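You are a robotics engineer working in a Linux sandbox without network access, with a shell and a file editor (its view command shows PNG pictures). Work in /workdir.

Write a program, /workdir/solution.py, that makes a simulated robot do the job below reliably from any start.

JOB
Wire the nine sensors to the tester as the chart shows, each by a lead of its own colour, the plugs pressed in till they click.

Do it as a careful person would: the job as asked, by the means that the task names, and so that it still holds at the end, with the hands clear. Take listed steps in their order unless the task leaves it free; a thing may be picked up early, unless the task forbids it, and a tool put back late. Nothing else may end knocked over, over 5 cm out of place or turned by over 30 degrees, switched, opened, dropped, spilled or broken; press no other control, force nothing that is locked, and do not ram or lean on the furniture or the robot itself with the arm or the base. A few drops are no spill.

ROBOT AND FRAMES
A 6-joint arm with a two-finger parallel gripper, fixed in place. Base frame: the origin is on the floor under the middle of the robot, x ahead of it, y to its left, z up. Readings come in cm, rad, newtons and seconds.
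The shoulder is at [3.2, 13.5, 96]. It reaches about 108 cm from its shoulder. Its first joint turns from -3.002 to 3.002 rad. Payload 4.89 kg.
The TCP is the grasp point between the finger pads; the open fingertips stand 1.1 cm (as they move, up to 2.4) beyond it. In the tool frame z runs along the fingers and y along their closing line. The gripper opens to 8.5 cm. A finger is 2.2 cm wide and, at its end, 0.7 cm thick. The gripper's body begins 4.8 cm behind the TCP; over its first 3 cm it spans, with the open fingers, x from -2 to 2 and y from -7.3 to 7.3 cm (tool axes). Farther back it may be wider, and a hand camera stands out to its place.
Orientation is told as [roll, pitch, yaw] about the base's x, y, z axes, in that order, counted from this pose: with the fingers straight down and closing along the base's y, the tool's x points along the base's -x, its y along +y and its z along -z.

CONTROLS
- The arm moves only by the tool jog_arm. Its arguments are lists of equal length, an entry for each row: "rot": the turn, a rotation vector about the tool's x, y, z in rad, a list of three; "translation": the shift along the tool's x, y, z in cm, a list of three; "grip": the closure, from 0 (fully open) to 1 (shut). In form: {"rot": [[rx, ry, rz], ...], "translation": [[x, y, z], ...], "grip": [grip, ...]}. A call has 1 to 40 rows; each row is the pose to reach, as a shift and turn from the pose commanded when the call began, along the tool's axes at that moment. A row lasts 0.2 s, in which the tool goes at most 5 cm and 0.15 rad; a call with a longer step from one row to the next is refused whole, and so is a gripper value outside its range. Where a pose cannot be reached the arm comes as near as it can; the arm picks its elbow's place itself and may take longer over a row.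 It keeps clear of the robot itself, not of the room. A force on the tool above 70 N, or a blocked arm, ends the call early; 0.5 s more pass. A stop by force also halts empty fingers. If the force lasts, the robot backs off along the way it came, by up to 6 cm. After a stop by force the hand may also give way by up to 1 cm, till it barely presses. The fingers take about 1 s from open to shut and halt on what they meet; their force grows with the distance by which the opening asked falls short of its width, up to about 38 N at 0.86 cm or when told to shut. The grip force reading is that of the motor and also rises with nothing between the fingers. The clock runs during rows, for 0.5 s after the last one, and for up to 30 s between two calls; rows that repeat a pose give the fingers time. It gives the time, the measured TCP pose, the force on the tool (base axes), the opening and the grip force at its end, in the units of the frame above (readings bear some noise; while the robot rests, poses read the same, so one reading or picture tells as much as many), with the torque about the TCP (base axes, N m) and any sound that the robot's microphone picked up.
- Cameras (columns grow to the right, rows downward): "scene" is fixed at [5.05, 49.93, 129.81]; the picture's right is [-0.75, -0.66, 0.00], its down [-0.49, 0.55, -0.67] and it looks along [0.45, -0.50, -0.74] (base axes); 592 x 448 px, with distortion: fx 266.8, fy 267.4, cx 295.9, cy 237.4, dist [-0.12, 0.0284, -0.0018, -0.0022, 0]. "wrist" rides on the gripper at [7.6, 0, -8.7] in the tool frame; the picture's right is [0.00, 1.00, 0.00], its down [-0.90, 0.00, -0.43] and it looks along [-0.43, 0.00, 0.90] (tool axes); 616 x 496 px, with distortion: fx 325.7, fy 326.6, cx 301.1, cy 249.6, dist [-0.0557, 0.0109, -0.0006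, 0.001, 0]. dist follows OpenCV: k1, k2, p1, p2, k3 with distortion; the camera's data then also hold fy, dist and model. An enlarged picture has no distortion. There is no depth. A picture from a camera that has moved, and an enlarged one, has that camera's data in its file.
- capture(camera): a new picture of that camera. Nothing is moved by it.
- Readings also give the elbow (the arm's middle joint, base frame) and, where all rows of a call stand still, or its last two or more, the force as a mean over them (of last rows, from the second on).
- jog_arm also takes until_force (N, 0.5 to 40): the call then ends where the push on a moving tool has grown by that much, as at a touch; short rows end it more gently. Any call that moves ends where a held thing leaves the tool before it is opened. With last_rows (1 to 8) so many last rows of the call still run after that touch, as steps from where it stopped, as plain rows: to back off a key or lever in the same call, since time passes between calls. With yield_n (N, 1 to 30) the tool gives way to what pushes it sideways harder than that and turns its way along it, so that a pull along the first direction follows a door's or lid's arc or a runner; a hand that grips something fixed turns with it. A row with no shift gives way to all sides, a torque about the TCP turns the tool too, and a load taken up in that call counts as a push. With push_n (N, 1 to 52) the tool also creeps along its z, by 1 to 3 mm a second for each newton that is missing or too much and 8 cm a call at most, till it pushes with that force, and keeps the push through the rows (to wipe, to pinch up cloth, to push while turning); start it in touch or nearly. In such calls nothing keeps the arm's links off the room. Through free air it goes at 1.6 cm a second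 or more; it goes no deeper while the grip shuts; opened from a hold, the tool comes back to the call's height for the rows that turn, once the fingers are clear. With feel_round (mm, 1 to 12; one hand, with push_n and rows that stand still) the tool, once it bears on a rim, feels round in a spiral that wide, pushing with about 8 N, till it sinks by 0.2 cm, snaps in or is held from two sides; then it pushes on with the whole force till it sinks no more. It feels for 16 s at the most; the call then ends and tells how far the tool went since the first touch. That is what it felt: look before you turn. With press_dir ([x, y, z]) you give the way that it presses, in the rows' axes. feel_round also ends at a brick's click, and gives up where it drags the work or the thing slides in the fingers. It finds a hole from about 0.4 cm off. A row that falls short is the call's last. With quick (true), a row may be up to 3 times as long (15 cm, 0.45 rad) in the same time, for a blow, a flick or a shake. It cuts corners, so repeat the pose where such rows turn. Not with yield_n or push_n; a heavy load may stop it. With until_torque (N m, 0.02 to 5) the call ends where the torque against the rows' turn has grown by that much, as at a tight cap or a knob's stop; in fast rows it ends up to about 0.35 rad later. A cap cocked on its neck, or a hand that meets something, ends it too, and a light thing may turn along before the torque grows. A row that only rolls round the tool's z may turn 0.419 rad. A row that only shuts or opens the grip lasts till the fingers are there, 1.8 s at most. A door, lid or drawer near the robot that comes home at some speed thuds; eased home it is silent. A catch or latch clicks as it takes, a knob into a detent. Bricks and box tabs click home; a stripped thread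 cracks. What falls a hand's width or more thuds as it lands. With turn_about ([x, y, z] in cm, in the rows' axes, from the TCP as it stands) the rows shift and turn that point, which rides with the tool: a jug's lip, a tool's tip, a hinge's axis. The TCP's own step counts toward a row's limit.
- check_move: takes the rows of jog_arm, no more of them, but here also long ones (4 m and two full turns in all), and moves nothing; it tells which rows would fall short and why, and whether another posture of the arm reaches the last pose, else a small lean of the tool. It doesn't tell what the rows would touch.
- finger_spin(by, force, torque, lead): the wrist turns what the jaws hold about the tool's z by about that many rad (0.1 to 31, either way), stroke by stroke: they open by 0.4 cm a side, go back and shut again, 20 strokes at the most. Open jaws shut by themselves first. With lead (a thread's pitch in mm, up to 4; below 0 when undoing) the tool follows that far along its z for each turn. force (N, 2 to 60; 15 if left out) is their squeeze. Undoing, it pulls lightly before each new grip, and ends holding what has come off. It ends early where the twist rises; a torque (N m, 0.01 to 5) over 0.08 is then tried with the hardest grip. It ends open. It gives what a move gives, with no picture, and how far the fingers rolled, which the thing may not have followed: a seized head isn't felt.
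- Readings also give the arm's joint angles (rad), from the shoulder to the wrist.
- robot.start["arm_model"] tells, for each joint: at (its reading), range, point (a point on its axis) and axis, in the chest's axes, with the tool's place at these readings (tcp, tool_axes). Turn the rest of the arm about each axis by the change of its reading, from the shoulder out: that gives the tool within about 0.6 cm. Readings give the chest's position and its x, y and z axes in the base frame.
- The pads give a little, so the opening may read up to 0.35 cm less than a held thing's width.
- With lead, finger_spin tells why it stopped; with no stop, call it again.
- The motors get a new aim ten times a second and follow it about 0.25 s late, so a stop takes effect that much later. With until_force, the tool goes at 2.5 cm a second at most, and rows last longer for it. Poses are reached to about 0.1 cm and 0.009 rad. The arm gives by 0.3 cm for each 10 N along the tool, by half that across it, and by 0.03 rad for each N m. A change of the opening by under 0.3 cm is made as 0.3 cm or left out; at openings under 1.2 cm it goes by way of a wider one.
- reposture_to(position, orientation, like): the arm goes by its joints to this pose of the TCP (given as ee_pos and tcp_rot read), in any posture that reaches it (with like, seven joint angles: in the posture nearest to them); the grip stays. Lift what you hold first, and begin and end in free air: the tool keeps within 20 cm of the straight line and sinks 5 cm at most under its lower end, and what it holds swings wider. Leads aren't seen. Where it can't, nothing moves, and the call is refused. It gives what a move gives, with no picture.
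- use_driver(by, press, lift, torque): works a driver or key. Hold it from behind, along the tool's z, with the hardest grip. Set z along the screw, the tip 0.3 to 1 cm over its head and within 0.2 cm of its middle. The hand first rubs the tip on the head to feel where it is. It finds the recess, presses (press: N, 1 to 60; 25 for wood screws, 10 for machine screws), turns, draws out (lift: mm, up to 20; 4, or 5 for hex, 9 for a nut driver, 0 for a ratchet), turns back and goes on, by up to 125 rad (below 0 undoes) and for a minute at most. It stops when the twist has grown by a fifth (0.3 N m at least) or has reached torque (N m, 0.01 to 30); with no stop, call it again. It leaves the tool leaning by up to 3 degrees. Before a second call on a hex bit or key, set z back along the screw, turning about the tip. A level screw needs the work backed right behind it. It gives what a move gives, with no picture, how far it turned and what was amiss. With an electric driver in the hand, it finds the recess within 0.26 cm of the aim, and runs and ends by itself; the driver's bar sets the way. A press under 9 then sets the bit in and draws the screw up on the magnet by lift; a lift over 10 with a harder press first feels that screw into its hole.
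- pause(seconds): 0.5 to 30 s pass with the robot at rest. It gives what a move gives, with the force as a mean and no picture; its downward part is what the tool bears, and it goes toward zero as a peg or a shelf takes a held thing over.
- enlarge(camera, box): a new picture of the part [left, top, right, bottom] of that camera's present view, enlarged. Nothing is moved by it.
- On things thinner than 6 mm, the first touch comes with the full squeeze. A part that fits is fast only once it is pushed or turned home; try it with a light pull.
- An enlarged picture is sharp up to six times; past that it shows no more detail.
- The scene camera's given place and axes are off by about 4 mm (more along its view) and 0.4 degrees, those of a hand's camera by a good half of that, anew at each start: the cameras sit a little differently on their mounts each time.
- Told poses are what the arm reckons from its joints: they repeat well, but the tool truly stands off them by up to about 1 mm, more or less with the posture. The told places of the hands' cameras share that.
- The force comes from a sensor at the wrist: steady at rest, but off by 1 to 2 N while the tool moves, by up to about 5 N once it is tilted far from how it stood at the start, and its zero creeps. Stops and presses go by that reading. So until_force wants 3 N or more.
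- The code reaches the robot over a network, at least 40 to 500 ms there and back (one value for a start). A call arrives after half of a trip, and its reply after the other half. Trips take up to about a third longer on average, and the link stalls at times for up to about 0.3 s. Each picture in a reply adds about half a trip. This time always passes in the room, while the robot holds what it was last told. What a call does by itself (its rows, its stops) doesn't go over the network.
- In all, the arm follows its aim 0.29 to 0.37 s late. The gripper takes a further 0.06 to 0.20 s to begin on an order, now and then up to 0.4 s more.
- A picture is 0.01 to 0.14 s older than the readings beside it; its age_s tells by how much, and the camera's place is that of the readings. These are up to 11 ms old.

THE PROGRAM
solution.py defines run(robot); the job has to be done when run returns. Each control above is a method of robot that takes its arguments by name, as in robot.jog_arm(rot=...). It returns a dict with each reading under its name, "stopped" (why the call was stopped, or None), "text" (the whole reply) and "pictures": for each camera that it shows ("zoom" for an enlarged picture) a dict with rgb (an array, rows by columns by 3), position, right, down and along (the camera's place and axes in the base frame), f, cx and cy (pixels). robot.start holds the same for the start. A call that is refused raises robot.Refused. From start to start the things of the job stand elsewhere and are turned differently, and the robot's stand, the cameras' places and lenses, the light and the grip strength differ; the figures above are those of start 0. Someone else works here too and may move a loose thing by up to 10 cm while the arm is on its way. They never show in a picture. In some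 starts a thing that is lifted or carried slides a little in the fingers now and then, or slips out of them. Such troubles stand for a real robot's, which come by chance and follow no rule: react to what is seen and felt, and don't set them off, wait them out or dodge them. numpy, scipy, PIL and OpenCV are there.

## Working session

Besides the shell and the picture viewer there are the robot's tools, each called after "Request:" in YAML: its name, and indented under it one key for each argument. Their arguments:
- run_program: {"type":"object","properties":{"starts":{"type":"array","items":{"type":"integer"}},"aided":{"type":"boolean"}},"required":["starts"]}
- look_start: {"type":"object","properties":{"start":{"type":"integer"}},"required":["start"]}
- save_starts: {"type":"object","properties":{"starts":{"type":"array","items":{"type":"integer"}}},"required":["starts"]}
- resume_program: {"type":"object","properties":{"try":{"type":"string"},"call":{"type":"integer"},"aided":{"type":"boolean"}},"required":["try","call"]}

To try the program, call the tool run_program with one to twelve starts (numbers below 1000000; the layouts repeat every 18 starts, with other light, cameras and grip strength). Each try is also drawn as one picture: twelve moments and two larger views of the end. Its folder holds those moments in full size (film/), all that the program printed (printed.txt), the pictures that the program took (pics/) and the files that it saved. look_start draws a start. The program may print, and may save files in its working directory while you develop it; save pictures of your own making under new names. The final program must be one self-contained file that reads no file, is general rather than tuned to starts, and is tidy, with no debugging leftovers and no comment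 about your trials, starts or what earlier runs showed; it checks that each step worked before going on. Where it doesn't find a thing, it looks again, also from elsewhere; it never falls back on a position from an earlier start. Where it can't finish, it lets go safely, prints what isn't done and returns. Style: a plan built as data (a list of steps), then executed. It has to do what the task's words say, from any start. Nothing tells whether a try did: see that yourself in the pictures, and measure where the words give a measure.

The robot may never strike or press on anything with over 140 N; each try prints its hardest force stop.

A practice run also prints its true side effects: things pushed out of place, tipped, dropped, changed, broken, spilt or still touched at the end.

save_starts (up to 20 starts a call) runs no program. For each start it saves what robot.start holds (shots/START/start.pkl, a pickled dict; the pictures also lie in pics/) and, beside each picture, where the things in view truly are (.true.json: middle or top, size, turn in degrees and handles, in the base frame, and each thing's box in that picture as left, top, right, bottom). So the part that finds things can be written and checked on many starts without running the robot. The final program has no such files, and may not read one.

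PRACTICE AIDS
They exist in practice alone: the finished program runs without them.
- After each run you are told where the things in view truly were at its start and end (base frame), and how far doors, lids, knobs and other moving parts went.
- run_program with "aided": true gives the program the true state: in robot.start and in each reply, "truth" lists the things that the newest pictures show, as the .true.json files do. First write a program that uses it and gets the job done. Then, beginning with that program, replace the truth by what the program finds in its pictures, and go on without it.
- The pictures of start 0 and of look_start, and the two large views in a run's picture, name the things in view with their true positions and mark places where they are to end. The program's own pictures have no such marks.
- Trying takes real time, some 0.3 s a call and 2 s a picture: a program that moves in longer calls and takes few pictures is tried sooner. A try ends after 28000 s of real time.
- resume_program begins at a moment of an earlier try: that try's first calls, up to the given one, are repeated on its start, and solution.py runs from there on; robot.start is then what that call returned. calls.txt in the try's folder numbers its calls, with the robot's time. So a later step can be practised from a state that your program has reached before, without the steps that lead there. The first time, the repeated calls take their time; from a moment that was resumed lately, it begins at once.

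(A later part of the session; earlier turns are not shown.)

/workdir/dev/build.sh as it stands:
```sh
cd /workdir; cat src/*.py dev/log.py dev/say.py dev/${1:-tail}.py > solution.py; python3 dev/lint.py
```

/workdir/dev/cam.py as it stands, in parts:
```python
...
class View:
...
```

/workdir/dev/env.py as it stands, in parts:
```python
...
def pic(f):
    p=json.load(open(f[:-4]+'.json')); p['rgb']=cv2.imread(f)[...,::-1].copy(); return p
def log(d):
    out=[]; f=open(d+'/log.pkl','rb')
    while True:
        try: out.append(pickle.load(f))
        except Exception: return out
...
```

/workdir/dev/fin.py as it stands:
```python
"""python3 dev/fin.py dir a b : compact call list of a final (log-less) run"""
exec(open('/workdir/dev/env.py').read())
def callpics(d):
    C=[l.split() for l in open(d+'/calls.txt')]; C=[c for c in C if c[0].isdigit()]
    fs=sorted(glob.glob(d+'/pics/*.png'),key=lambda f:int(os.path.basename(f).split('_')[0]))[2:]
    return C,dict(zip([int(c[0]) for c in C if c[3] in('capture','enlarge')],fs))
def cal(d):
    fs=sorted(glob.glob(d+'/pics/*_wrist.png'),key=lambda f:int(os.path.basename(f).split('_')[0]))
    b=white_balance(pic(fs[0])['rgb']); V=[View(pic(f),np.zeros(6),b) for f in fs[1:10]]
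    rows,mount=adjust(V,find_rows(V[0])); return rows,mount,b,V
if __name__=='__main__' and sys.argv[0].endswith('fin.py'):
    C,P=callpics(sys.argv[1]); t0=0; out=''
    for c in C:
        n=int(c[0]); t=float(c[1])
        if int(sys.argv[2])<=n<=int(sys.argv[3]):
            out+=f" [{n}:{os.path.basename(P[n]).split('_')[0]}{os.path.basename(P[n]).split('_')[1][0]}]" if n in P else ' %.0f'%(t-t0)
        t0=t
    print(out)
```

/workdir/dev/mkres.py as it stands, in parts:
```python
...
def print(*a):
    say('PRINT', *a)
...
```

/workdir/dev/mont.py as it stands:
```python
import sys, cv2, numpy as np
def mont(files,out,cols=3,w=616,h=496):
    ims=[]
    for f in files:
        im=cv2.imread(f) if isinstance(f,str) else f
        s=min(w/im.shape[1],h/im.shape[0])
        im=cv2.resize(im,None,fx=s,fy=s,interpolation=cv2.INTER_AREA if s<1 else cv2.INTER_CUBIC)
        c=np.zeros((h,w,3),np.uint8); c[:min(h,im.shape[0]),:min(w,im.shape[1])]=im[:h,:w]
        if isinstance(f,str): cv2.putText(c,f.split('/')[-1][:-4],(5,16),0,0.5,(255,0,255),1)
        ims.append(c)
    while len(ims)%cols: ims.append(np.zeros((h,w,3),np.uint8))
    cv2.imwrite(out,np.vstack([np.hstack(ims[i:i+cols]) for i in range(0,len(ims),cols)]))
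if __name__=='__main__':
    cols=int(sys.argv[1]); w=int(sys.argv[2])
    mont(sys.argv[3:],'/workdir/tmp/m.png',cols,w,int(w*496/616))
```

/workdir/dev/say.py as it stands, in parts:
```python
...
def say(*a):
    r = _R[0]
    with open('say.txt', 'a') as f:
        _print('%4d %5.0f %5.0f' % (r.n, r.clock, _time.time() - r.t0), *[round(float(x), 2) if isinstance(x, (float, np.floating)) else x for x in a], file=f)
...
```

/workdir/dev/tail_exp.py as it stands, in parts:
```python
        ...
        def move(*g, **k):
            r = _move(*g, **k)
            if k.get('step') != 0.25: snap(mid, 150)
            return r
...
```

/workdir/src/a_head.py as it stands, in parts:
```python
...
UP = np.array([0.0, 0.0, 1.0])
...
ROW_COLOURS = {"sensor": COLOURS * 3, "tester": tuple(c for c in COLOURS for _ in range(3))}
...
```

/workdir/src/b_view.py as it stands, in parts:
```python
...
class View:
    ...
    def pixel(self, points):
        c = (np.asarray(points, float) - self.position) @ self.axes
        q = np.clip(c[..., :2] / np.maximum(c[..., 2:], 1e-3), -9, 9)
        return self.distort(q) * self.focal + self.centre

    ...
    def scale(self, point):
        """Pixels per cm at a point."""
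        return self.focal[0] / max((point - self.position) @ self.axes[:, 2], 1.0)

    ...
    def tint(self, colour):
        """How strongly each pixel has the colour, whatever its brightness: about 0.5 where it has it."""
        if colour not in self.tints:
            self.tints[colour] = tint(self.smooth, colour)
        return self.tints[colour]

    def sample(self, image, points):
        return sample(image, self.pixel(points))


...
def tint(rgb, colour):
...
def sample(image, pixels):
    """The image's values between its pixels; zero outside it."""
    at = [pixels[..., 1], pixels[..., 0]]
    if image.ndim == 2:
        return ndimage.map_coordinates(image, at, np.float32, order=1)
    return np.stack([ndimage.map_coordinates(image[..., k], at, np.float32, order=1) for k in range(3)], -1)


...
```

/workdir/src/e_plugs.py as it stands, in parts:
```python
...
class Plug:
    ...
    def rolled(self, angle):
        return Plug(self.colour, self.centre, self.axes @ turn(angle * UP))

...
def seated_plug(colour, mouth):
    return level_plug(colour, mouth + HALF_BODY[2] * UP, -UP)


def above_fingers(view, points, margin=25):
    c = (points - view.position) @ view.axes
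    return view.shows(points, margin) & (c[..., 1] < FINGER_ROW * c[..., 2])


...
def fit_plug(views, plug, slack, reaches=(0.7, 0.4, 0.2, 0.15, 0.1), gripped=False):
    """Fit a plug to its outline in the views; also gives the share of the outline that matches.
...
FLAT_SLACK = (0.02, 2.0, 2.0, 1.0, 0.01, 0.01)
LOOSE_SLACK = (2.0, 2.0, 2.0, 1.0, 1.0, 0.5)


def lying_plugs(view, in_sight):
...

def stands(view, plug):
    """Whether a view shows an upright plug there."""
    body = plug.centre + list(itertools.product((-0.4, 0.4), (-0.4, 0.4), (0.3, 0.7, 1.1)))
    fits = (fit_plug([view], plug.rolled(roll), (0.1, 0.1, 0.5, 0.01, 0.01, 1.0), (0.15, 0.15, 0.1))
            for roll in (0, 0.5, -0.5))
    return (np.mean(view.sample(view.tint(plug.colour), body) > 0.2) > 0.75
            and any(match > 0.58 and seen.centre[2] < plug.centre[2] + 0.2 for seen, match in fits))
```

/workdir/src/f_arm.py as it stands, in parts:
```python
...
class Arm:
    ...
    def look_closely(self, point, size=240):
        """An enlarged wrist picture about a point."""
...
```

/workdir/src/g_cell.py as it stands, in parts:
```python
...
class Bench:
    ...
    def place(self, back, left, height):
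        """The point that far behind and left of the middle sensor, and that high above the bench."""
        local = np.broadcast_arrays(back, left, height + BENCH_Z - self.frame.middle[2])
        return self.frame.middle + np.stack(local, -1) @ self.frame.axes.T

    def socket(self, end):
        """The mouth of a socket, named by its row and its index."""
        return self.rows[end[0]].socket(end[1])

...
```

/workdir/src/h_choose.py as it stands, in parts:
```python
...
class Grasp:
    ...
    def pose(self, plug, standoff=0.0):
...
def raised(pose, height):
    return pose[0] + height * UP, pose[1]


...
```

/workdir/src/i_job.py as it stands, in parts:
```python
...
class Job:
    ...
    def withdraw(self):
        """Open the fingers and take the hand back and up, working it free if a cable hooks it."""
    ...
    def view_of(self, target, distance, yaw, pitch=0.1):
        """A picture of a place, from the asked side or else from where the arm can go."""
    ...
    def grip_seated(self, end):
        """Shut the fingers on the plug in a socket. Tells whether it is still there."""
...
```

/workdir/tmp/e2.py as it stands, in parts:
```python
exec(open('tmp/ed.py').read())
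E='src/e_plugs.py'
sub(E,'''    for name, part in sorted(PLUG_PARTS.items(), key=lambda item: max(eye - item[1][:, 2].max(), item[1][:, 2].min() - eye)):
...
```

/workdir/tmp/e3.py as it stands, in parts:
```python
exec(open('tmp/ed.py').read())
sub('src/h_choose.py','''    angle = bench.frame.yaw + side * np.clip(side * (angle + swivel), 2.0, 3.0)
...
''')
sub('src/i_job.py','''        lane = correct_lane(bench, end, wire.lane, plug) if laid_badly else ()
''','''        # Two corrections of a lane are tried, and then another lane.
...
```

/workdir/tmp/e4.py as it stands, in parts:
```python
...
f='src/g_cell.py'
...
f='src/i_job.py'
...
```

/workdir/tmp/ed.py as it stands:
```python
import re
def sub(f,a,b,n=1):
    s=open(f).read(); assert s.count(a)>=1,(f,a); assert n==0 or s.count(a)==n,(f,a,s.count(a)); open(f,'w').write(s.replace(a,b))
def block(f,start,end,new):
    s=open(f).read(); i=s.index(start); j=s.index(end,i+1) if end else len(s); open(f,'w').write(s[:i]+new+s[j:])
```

View /workdir/tmp/a.png

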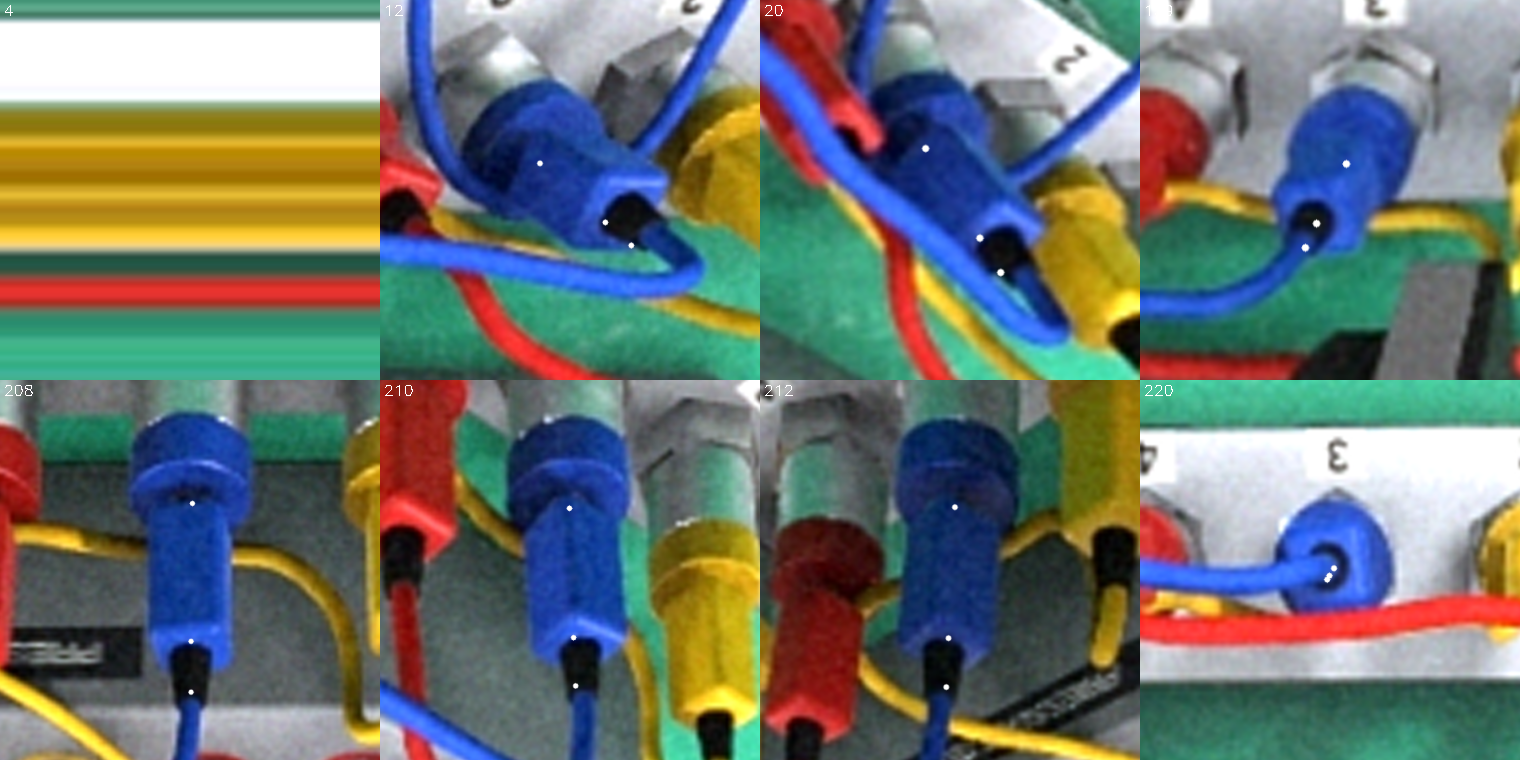

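```bash
cd /workdir && cat > tmp/c0.py <<'EOF'
exec(open('dev/fin.py').read())
L=log('keep/027_start119')
rows,mount,b,V=cal('keep/025_start119')
fs=sorted(glob.glob('keep/027_start119/pics/*.png'),key=lambda f:int(os.path.basename(f).split('_')[0]))
P=dict(zip([n for n,name,k,o,t in L if name in('capture','enlarge')],fs))
W={k:View(pic(P[k]),mount,b) for k in range(208,247,2)}
ENDS=[(kind,i) for kind in rows for i in range(9) if (kind,i) not in (('sensor',5),('tester',8))]
EOF
cat > tmp/c1.py <<'EOF'
exec(open('tmp/c0.py').read())
mont([P[k] for k in (208,210,212,228,230,232)],'tmp/a.png',3,616,496)
for kind,i in ENDS:
    p=seated_plug(ROW_COLOURS[kind][i],rows[kind].socket(i)); out=f'{kind[0]}{i+1} '
    for k in (208,228,210,230,212,232,214,234):
        v=W[k]
        if not above_fingers(v,p.tail,10): out+='     -     '; continue
        s,m=max((fit_plug([v],p.rolled(r),(0.1,0.1,0.5,.01,.01,1),(0.15,0.15,0.1)) for r in (0,.5,-.5)),key=lambda f:f[1])
        out+='%5.2f/%.2f '%(s.centre[2]-p.centre[2],m)
    vs=[W[k] for k in (208,228,210,230,212,232) if above_fingers(W[k],p.tail,10)]
    s,m=max((fit_plug(vs,p.rolled(r),(1,1,1,.3,.3,1),(0.15,0.15,0.1)) for r in (0,.5,-.5)),key=lambda f:f[1])
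    print(out,s.centre-p.centre,round(m,2))
EOF
python3 tmp/c1.py
```

```text
s1  0.04/0.91      -     -0.00/0.93 -0.03/0.68  0.15/0.94      -      0.06/0.88      -      [ 0.04 -0.03  0.  ] 0.86
s2  0.00/0.92  0.03/0.95 -0.01/0.90 -0.03/0.61  0.02/0.95      -      0.05/0.91  0.02/0.93  [ 0.01  0.03 -0.01] 0.8
s3 -0.02/0.79 -0.01/0.75  0.20/0.87  0.26/0.85  0.25/0.91      -      0.19/0.88  0.25/0.90  [-0.07  0.    0.01] 0.66
s4  0.14/0.86  0.18/0.91  0.12/0.92  0.17/0.92  0.25/0.73  0.11/0.60  0.14/0.85  0.09/0.96  [-0.11 -0.05  0.26] 0.8
s5  0.14/0.95  0.14/0.91  0.23/0.97  0.04/0.87  0.10/0.82  0.19/0.98  0.28/0.97  0.20/0.89  [0.06 0.01 0.01] 0.82
s7  0.02/0.96  0.02/0.91      -     -0.04/0.91 -0.01/0.79  0.01/0.91  0.08/0.96  0.01/0.95  [-0.01 -0.   -0.01] 0.92
s8  0.10/1.00  0.08/0.89      -     -0.02/0.88  0.06/0.74  0.08/0.97  0.13/0.99  0.10/0.94  [ 0.02 -0.05  0.02] 0.85
s9      -      0.04/0.92      -     -0.01/0.93 -0.06/0.68 -0.00/0.91      -      0.02/0.92  [-0.01  0.01 -0.03] 0.86
t1  0.04/0.69  0.05/0.80  0.01/0.78  0.01/0.74  0.09/0.81      -      0.08/0.62  0.03/0.78  [ 0.04 -0.04  0.03] 0.75
t2  0.02/0.86  0.04/0.73  0.01/0.94 -0.03/0.79  0.06/0.89      -      0.04/0.81  0.02/0.86  [ 0.04 -0.01  0.02] 0.77
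t3  0.04/0.80  0.03/0.80  0.01/0.79 -0.01/0.76  0.07/0.84 -0.00/0.90  0.05/0.91  0.01/0.76  [0.02 0.01 0.02] 0.77
t4 -0.02/0.67 -0.01/0.53  0.10/0.71  0.01/0.65  0.02/0.67 -0.08/0.71  0.05/0.62  0.17/0.65  [ 0.01  0.08 -0.01] 0.62
t5  0.00/0.85  0.04/0.76  0.02/0.89 -0.05/0.71  0.05/0.74  0.01/0.80  0.03/0.83  0.00/0.85  [-0. -0.  0.] 0.75
t6  0.04/0.65  0.05/0.73  0.03/0.81 -0.10/0.54  0.05/0.62  0.03/0.69  0.08/0.70 -0.02/0.62  [-0.01 -0.03 -0.02] 0.64
t7  0.05/0.78  0.09/0.77  0.02/0.95  0.02/0.82  0.05/0.79  0.02/0.83  0.08/0.87  0.01/0.77  [-0.01 -0.01  0.03] 0.82
t8  0.02/0.88  0.07/0.82      -     -0.05/0.87  0.03/0.76  0.02/0.94  0.07/0.96  0.03/0.85  [-0.02 -0.01  0.02] 0.84
```

View /workdir/tmp/a.png

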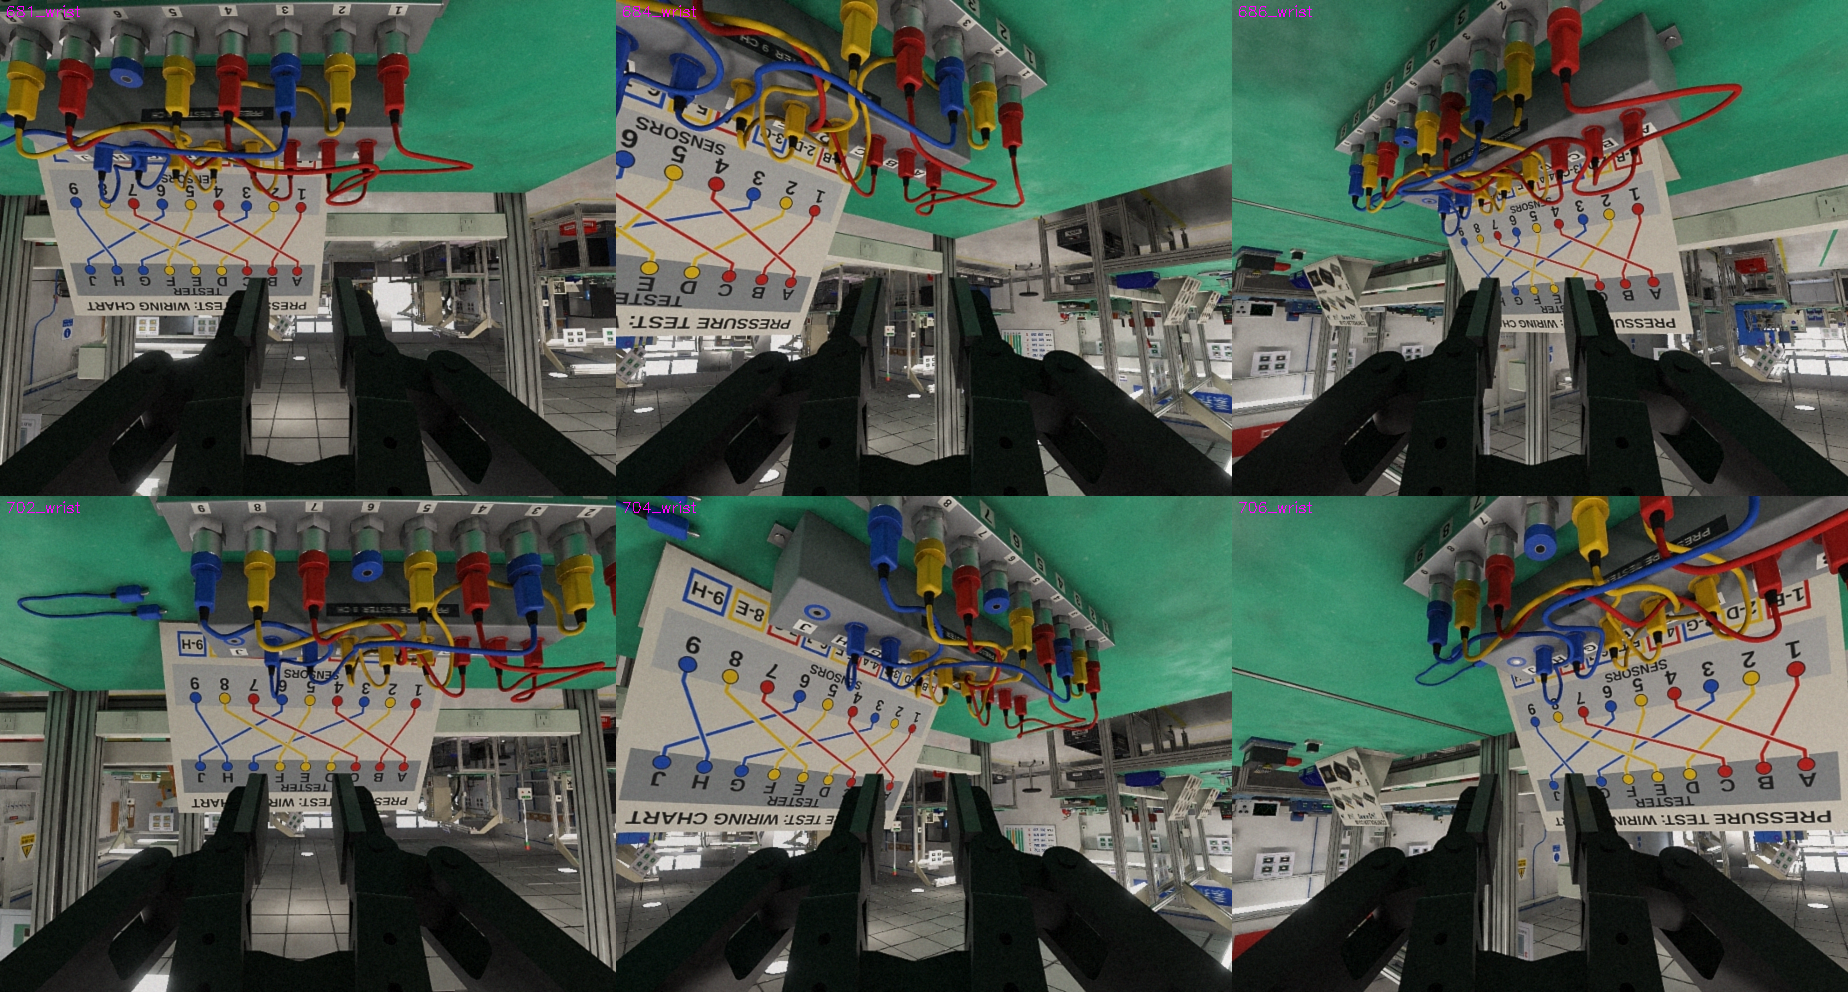

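```bash
cd /workdir && cat > tmp/c2.py <<'EOF'
exec(open('tmp/c0.py').read())
ims=[]
for kind,i in ENDS:
    p=seated_plug(ROW_COLOURS[kind][i],rows[kind].socket(i)); out=f'{kind[0]}{i+1} '
    vs=[W[k] for k in (208,228,210,232,216,238) if above_fingers(W[k],p.tail,10)]
    t=time.time()
    for dz in (0,0.35):
        q=replace(p,centre=p.centre+dz*UP)
        s,m=max((fit_plug(vs,q.rolled(r),(1,1,1,.3,.3,1),(0.15,0.15,0.1,0.06)) for r in (0,.5,-.5)),key=lambda f:f[1])
        out+=f' {s.centre-p.centre} {s.tail-p.tail} {m:.2f} |'
    print(out,round(time.time()-t,1))
    v=W[208 if i<5 else 228]
    px=v.pixel(p.centre+.5*UP); r=int(v.scale(p.centre)*3)
    K=6; im=cv2.resize(np.clip(bgr(v)*1.7,0,255).astype(np.uint8),None,fx=K,fy=K,interpolation=cv2.INTER_CUBIC)
    for q in (p.tail,p.centre+1.4*UP,p.centre-1.4*UP): cv2.circle(im,ip(v.pixel(q)*K+2.5),4,(255,255,255),-1)
    im=cv2.getRectSubPix(im,(r*K,2*r*K),tuple(map(float,px*K))); im=cv2.resize(im,(200,400))[::-1,::-1].copy()
    cv2.putText(im,f'{kind[0]}{i+1}',(3,15),0,0.5,(255,255,255),1); ims.append(im)
cv2.imwrite('tmp/a.png',np.vstack([np.hstack(ims[i:i+8]) for i in range(0,len(ims),8)]))
EOF
python3 tmp/c2.py
```

```text
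s1  [ 0.03 -0.06  0.03] [ 0.07 -0.07  0.03] 0.75 | [ 0.03 -0.05  0.04] [ 0.06 -0.09  0.04] 0.78 | 0.3
s2  [-0.01  0.01  0.02] [-0.02  0.02  0.02] 0.73 | [-0.01  0.    0.06] [-0.03  0.02  0.06] 0.74 | 0.4
s3  [-0.08 -0.01  0.04] [-0.13  0.04  0.04] 0.45 | [-0.08 -0.    0.39] [-0.22  0.01  0.38] 0.77 | 0.4
s4  [-0.09 -0.05  0.27] [-0.22 -0.09  0.26] 0.71 | [-0.09 -0.05  0.27] [-0.22 -0.09  0.27] 0.72 | 0.6
s5  [0.05 0.01 0.01] [ 0.28  0.   -0.  ] 0.53 | [ 0.15 -0.02  0.02] [0.23 0.01 0.02] 0.62 | 0.7
s7  [-0.01 -0.01  0.01] [-0.03 -0.01  0.01] 0.74 | [ 0.02 -0.03  0.03] [-0.04  0.    0.03] 0.76 | 0.4
s8  [ 0.01 -0.03  0.04] [ 0.08 -0.1   0.04] 0.66 | [ 0.03 -0.03  0.05] [ 0.05 -0.08  0.05] 0.72 | 0.3
s9  [-0.04  0.03  0.01] [ 0.01 -0.01  0.01] 0.78 | [-0.04  0.03  0.04] [-0.   -0.01  0.03] 0.76 | 0.3
t1  [ 0.05 -0.05  0.05] [ 0.03 -0.16  0.04] 0.61 | [ 0.03 -0.06  0.08] [-0.01 -0.18  0.08] 0.62 | 0.4
t2  [0.03 0.01 0.03] [-0.    0.    0.03] 0.60 | [0.05 0.02 0.01] [0.03 0.02 0.01] 0.62 | 0.5
t3  [0.01 0.01 0.02] [0.   0.02 0.02] 0.61 | [-0.    0.01  0.03] [-0.01  0.01  0.03] 0.59 | 0.7
t4  [-0.01  0.07  0.01] [0.1  0.18 0.  ] 0.39 | [-0.03  0.08  0.23] [-0.06  0.16  0.23] 0.39 | 0.6
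t5  [-0.02 -0.01 -0.  ] [ 0.07  0.03 -0.01] 0.59 | [0.03 0.   0.03] [-0.    0.02  0.03] 0.51 | 0.6
t6  [ 0.01 -0.04 -0.02] [ 0.1  -0.01 -0.03] 0.50 | [ 0.13 -0.03  0.04] [-0.01  0.01  0.03] 0.53 | 0.6
t7  [-0.01 -0.02  0.03] [-0.    0.    0.03] 0.62 | [-0.   -0.02  0.05] [-0.02  0.01  0.05] 0.63 | 0.6
t8  [-0.02 -0.02  0.06] [-0.03 -0.02  0.06] 0.68 | [-0.03 -0.01  0.06] [-0.03 -0.02  0.06] 0.75 | 0.4
```

View /workdir/tmp/a.png

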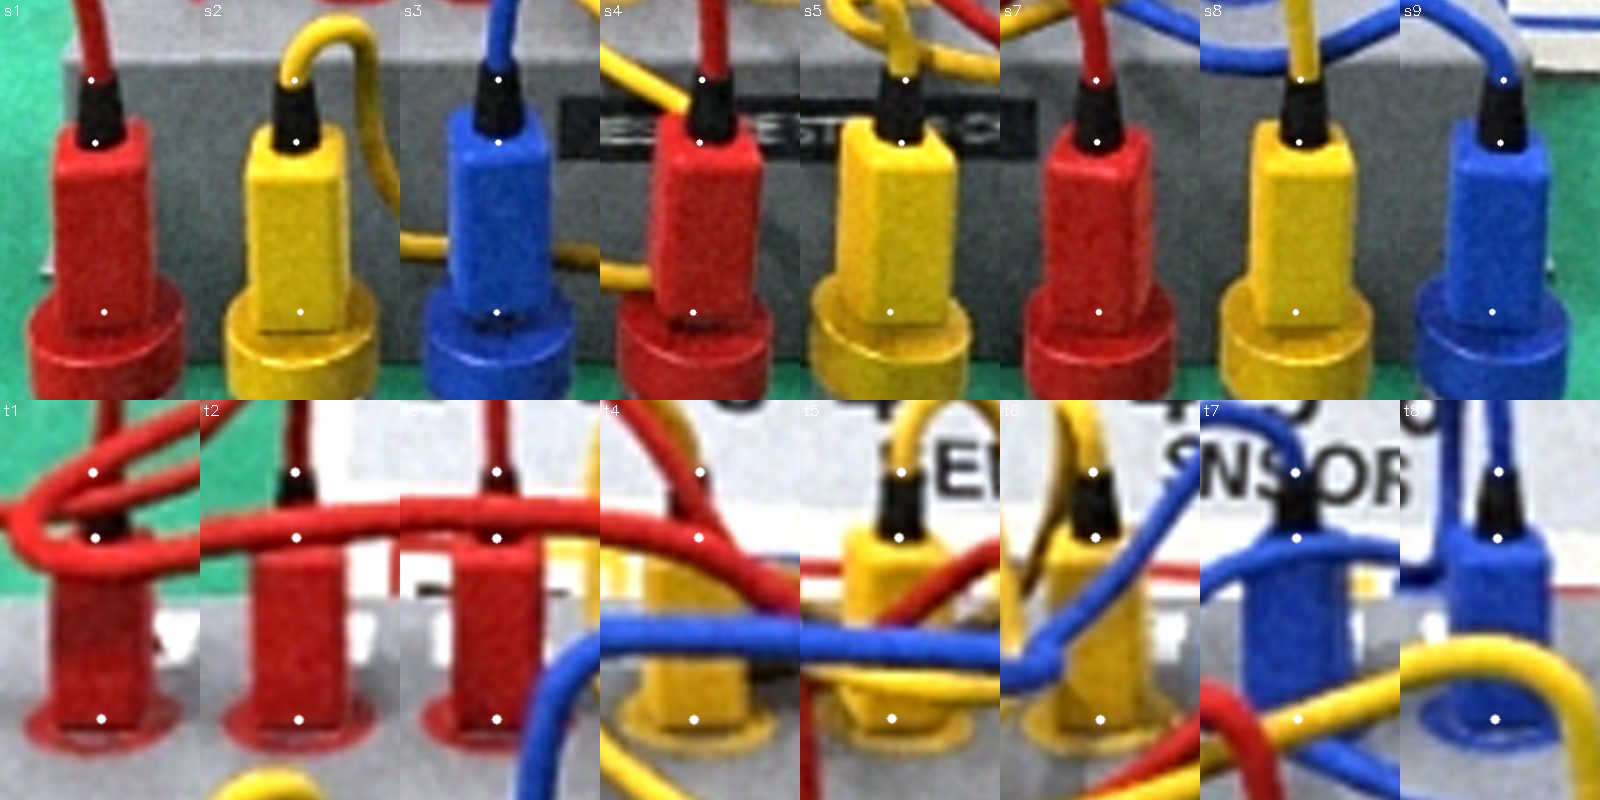

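```bash
cd /workdir && cat > tmp/body2.py <<'EOF'
def body(job):
    b=job.bench; arm=job.arm
    for s in (0,1,2,3,4,6,7):
        b.seated[('sensor',s)]=-1.3; b.seated[('tester',b.chart.wiring[s])]=1.3
    for s in (3,2,1):
        end=('sensor',s)
        job.grip_seated(end); z0=arm.pose[0][2]; a0=arm.aim
        for h in (0.15,0.3,0.45,0.6,0.8,1.0,1.2,1.4):
            arm.move(raised(a0,h),step=0.25); say('PULL',s+1,h,arm.pose[0][2]-z0,arm.force,arm.reading.get('heard'))
            if arm.pose[0][2]-z0>0.5: break
        for h in (0.3,0,-0.2,-0.4,-0.6,-0.8,-1.0,-1.2,-0.6,0):
            arm.move(raised(a0,h),step=0.25); say('PUSH',s+1,h,arm.pose[0][2]-z0,arm.force,arm.reading.get('heard'))
        job.withdraw()
    for swivel in (0,0.7,-0.7):
        job.view_of(b.place(0,5,9),24,b.frame.yaw+swivel,-1.0); arm.look_closely(b.place(0,6,8),160)
EOF
python3 dev/mkres.py keep/025_start119 119 tmp/body2.py && sh dev/build.sh tail_res
```

```text
(no output)
```

Request:
resume_program:
  try: "025_start119"
  call: 415
  aided: true

```text
start 119: the program ran to its end; ended at 1195 s after 74 calls; force stops 0; side effects: none; picture: runs/028_start119/film.png
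truly, at the start (base frame, cm): red lead middle [65.0, 24.3, 74.4]; red plug middle [65.9, 14.9, 74.7], turned -153.0 degrees; red plug middle [69.5, 16.6, 74.7], turned -71.0 degrees; yellow lead middle [65.7, 32.5, 74.3]; yellow plug middle [66.9, 23.2, 74.7], turned 114.0 degrees; yellow plug middle [70.7, 24.5, 74.7], turned -24.0 degrees; blue lead middle [67.8, -40.8, 74.5]; blue plug middle [64.5, -32.0, 74.7], turned -90.0 degrees; blue plug middle [68.0, -31.3, 74.7], turned -79.0 degrees; red lead middle [74.0, 32.4, 74.3]; red plug middle [76.0, 23.2, 74.7], turned -67.0 degrees; red plug middle [79.6, 24.8, 74.7], turned -31.0 degrees; yellow lead middle [75.0, -11.3, 74.3]; yellow plug middle [69.9, -3.8, 74.7], turned -101.0 degrees; yellow plug middle [73.3, -1.7, 74.7], turned 94.0 degrees; blue lead middle [82.3, -41.0, 74.3]
truly, at the end (base frame, cm): red lead middle [86.8, -1.1, 86.6]; red plug middle [80.5, -9.0, 82.0], turned -105.0 degrees; red plug middle [91.0, 7.0, 82.4], turned -93.0 degrees; yellow lead middle [84.8, -5.1, 84.9]; yellow plug middle [80.5, -13.0, 82.0], turned -105.0 degrees; yellow plug middle [91.0, -1.0, 82.4], turned -177.0 degrees; blue lead middle [75.8, 6.9, 78.3]; blue plug middle [67.4, 13.3, 75.1], turned -19.0 degrees; red lead middle [85.5, 16.1, 89.5]; red plug middle [80.5, 15.0, 82.1], turned -92.0 degrees; red plug middle [91.0, 11.0, 82.4], turned 90.0 degrees; yellow lead middle [85.0, 4.9, 83.0]; yellow plug middle [80.5, 11.0, 82.0], turned -89.0 degrees; yellow plug middle [91.0, 3.0, 82.4], turned 9.0 degrees; blue lead middle [83.0, -3.2, 87.2]; blue plug middle [80.5, 6.8, 82.4], turned -90.0 degrees
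```

```bash
cd /workdir; d=$(ls -d runs/*_start119 | tail -1); cp -r $d keep/; cut -c18-100 $d/say.txt; python3 - <<EOF
exec(open('dev/env.py').read())
mont(sorted(glob.glob('$d/pics/*zoom.png')),'tmp/a.png',3,560,448)
EOF
```

```text
PULL 4 0.15 0.0 [ 0.9  5.4 -1.4] None
PULL 4 0.3 0.01 [ 1.4  5.4 -3.3] None
PULL 4 0.45 0.01 [ 2.4  5.5 -7.3] None
PULL 4 0.6 0.02 [ 3.2  5.4 -9. ] None
PULL 4 0.8 0.04 [  3.8   5.7 -12.3] None
PULL 4 1.0 0.98 [1.4 1.6 0.4] pop
PUSH 4 0.3 0.44 [1.1 1.5 4.5] None
PUSH 4 0 0.26 [1.2 4.  7.7] None
PUSH 4 -0.2 0.18 [-1.   4.4  9.7] None
PUSH 4 -0.4 0.08 [-0.6  4.  12.4] None
PUSH 4 -0.6 0.03 [-2.3  4.  14. ] None
PUSH 4 -0.8 -0.04 [-2.9  4.3 17.7] None
PUSH 4 -1.0 -0.07 [-1.7  3.2 20. ] None
PUSH 4 -1.2 -0.16 [-4.7  3.9 23.4] None
PUSH 4 -0.6 -0.15 [ 0.7  2.7 11.2] None
PUSH 4 0 -0.11 [ 3.9  3.5 -0.2] None
PULL 3 0.15 0.0 [9.  1.5 2.6] None
PULL 3 0.3 0.09 [ 6.9 -1.6  0.4] None
PULL 3 0.45 0.13 [21.   1.3  0.6] None
PULL 3 0.6 0.3 [ 4.5 -0.8 -2.7] None
PULL 3 0.8 0.59 [ 2.4 -1.9 -1.5] pop
PUSH 3 0.3 0.28 [ 2.9 -0.2  3.3] None
PUSH 3 0 0.23 [ 3.3 -1.1  7.2] None
PUSH 3 -0.2 0.15 [ 1.   0.2 10.5] None
PUSH 3 -0.4 0.07 [-0.2 -0.2 13.4] None
PUSH 3 -0.6 -0.02 [-0.8 -0.1 16.4] None
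PUSH 3 -0.8 -0.02 [-0.8  1.3 19.4] None
PUSH 3 -1.0 -0.04 [-2.3 -0.3 23.4] None
PUSH 3 -1.2 -0.05 [-1.9  1.  25.4] None
PUSH 3 -0.6 -0.04 [ 0.6  1.3 15.8] None
PUSH 3 0 -0.03 [3.3 2.1 3.6] None
PULL 2 0.15 0.0 [ 2.1  1.4 -1.2] None
PULL 2 0.3 0.01 [ 1.6  2.4 -4.8] None
PULL 2 0.45 0.11 [ 1.2  3.  -8.6] None
PULL 2 0.6 0.25 [ 1.   3.3 -8.9] None
PULL 2 0.8 0.76 [2.3 1.3 3.4] pop
PUSH 2 0.3 0.52 [-0.2  1.   8.5] None
PUSH 2 0 0.42 [-0.8  0.7 11.9] None
PUSH 2 -0.2 0.09 [-0.2  0.3 10.7] snap
PUSH 2 -0.4 -0.04 [-0.7  0.1 12. ] None
PUSH 2 -0.6 -0.04 [-1.3  0.1 15.4] None
PUSH 2 -0.8 -0.04 [-2.3 -0.5 19.1] None
PUSH 2 -1.0 -0.04 [-2.9 -0.8 23.1] None
PUSH 2 -1.2 -0.05 [-4.2 -1.1 27.4] None
PUSH 2 -0.6 -0.04 [-1.2 -0.2 15.4] None
PUSH 2 0 -0.03 [1.5 0.6 3.7] None
```

View /workdir/tmp/a.png

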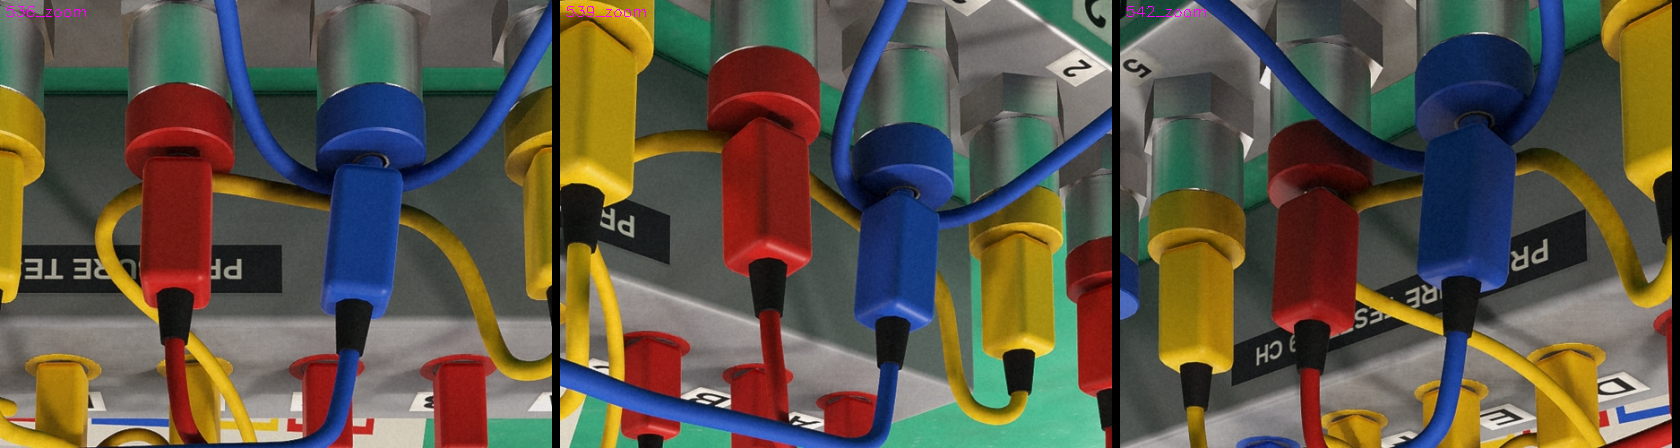

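```bash
cd /workdir && for s in 109 111; do cp -r runs/025_start$s keep/; done; ls -d runs/*/pics keep/* | tr '\n' ' '; cat > tmp/c3.py <<'EOF'
exec(open('dev/fin.py').read())
for D in sys.argv[1:]:
    rows,mount,b,V=cal(D); C,P=callpics(D)
    ns=sorted(P); k=len(ns)
    while 'wrist' in P[ns[k-1]]: k-=1
    W=[View(pic(P[n]),mount,b) for n in ns[k:]]
    out=f'\n{D} {len(W)}'
    for kind in rows:
        out+='\n'
        for i in range(9):
            p=seated_plug(ROW_COLOURS[kind][i],rows[kind].socket(i))
            vs=[v for v in W if above_fingers(v,p.tail,10)]
            F=[max((fit_plug(vs,replace(p,centre=p.centre+dz*UP).rolled(r),(.15,.15,1,.1,.1,1),(0.15,0.15,0.1,0.06)) for r in (0,.5,-.5)),key=lambda f:f[1]) for dz in (0,.35)]
            out+=' '+'|'.join('%d/%d'%(100*(s.centre-p.centre)[2],100*m) for s,m in F)
    print(out)
EOF
python3 tmp/c3.py keep/025_start{109,111,118,119}
```

```text
keep/024_start24 keep/024_start30 keep/024_start33 keep/024_start34 keep/025_start109 keep/025_start111 keep/025_start118 keep/025_start119 keep/027_start119 keep/028_start119 runs/002_start1/pics runs/023_start34/pics runs/023_start37/pics runs/023_start39/pics runs/023_start46/pics runs/023_start47/pics runs/023_start50/pics runs/023_start52/pics runs/023_start53/pics runs/024_start24/pics runs/024_start30/pics runs/024_start33/pics runs/024_start34/pics runs/025_start109/pics runs/025_start111/pics runs/025_start118/pics runs/025_start119/pics runs/027_start119/pics runs/028_start119/pics 
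keep/025_start109 6
 -6/70|-3/72 -2/59|1/61 -4/60|0/61 -8/68|-5/70 -3/66|-1/67 -5/66|-3/66 3/69|4/67 8/69|8/70 -4/77|-2/85
 18/62|18/65 2/59|4/58 7/50|9/48 -2/39|5/45 8/50|10/50 -5/51|3/52 2/66|2/67 9/61|9/62 0/62|1/64

keep/025_start111 4
 -8/76|-5/85 -1/69|2/74 -5/77|-1/80 -8/73|-2/85 -6/73|-3/75 -6/68|-3/73 -5/74|-2/75 -3/78|-1/77 -7/84|-4/88
 1/63|1/64 -2/70|2/69 0/68|5/62 -7/46|6/50 -7/56|19/43 -3/59|4/55 -4/66|0/57 -5/67|-1/72 -5/75|-4/73

keep/025_start118 4
 0/76|0/77 -1/69|-2/68 3/68|4/67 -4/69|-3/71 -2/63|-3/68 2/70|4/70 0/73|0/74 2/74|2/75 3/57|13/60
 -3/62|-3/63 -2/61|-1/61 2/58|3/56 2/50|3/48 -6/41|6/41 -5/52|3/49 9/57|9/57 1/59|0/59 3/60|3/60

keep/025_start119 4
 10/75|17/78 -1/69|3/71 22/55|38/65 25/72|30/72 -2/72|-1/74 -2/71|0/72 -2/66|-1/67 -3/71|-2/72 -4/76|2/82
 0/52|2/51 0/62|1/67 1/66|1/68 -4/55|2/52 -4/45|4/46 1/41|17/36 -2/56|-1/61 -4/65|-2/63 -4/59|-3/59
```

```bash
cd /workdir && cat > tmp/e4.py <<'EOF'
exec(open('tmp/ed.py').read())
J='src/i_job.py'
block('src/e_plugs.py','def stands(view, plug):',None,'''def stands(view, plug):
    """Whether a view clearly shows an upright plug about there."""
    body = plug.centre + list(itertools.product((-0.4, 0.4), (-0.4, 0.4), (0.3, 0.7, 1.1)))
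    fits = (fit_plug([view], plug.rolled(roll), UPRIGHT_SLACK, (0.15, 0.15, 0.1)) for roll in (0, 0.5, -0.5))
    return (above_fingers(view, plug.tail, 10) and np.mean(view.sample(view.tint(plug.colour), body) > 0.2) > 0.75
            and any(match > 0.62 for _, match in fits))


def rise_of(views, seated):
    """How much higher the views show a plug than it would stand if seated; infinite if they do not show it."""
    views = [view for view in views if stands(view, seated)]
    if len(views) < 3:
        return np.inf
    fits = []
    for rise, roll in itertools.product((0, 0.35), (0, 0.5, -0.5)):
        start = replace(seated, centre=seated.centre + rise * UP).rolled(roll)
        plug, match = fit_plug(views, start, UPRIGHT_SLACK, (0.15, 0.15, 0.1, 0.06))
        fits.append((plug.centre[2] - seated.centre[2], match))
    return max(fits, key=lambda fit: fit[1] - 0.2 * fit[0])[0]


''')
sub('src/e_plugs.py','''LOOSE_SLACK = (2.0, 2.0, 2.0, 1.0, 1.0, 0.5)
''','''LOOSE_SLACK = (2.0, 2.0, 2.0, 1.0, 1.0, 0.5)
UPRIGHT_SLACK = (0.15, 0.15, 1.0, 0.1, 0.1, 1.0)
''')
EOF
python3 tmp/e4.py; cat > tmp/c4.py <<'EOF'
exec(open('tmp/c0.py').read())
for name,ks in (('10',(208,210,212,216,218,228,230,232,236,238)),('12',(208,210,212,214,216,218,228,230,232,234,236,238)),('8',(208,210,212,214,228,230,232,234)),('old12',range(6,29,2))):
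    t=time.time(); vs=[View(pic(P[k]),mount,b) for k in ks]
    for kind in rows:
        ps=[seated_plug(ROW_COLOURS[kind][i],rows[kind].socket(i)) for i in range(9)]
        print(name,kind,' '.join('%5.2f(%d)'%(rise_of(vs,p),sum(stands(v,p) for v in vs)) for p in ps))
    print(time.time()-t)
EOF
python3 tmp/c4.py
```

```text
10 sensor  0.02(7) -0.01(7)  0.33(8)  0.26(7)  0.03(7)   inf(0) -0.00(8)  0.01(8)  0.01(7)
10 tester  0.03(7)  0.02(8)  0.02(10)   inf(1)  0.00(9)  0.04(6)  0.03(10)  0.05(7)   inf(0)
15.634263753890991
12 sensor  0.01(8) -0.01(9)  0.38(10)  0.28(9)  0.03(9)   inf(0)  0.02(10)  0.04(10)  0.01(8)
12 tester  0.04(8)  0.03(10)  0.03(12)   inf(1)  0.01(11)  0.05(7)  0.04(12)  0.04(9)   inf(0)
14.499293804168701
8 sensor  0.01(5) -0.02(7)  0.38(7)  0.29(7)  0.05(8)   inf(0) -0.00(7)  0.04(7)  0.01(5)
8 tester  0.04(6)  0.05(7)  0.04(8)   inf(1)  0.06(7) -0.01(4)  0.04(8)  0.04(7)   inf(0)
13.359294176101685
old12 sensor  0.04(8)  0.04(10)  0.26(9)  0.27(8)  0.03(6)   inf(1)  0.00(9)  0.01(10)   inf(1)
old12 tester  0.04(9)  0.04(11)  0.02(12)  0.03(10)  0.12(4)  0.03(7)  0.02(11)   inf(0)   inf(0)
17.034891843795776
```

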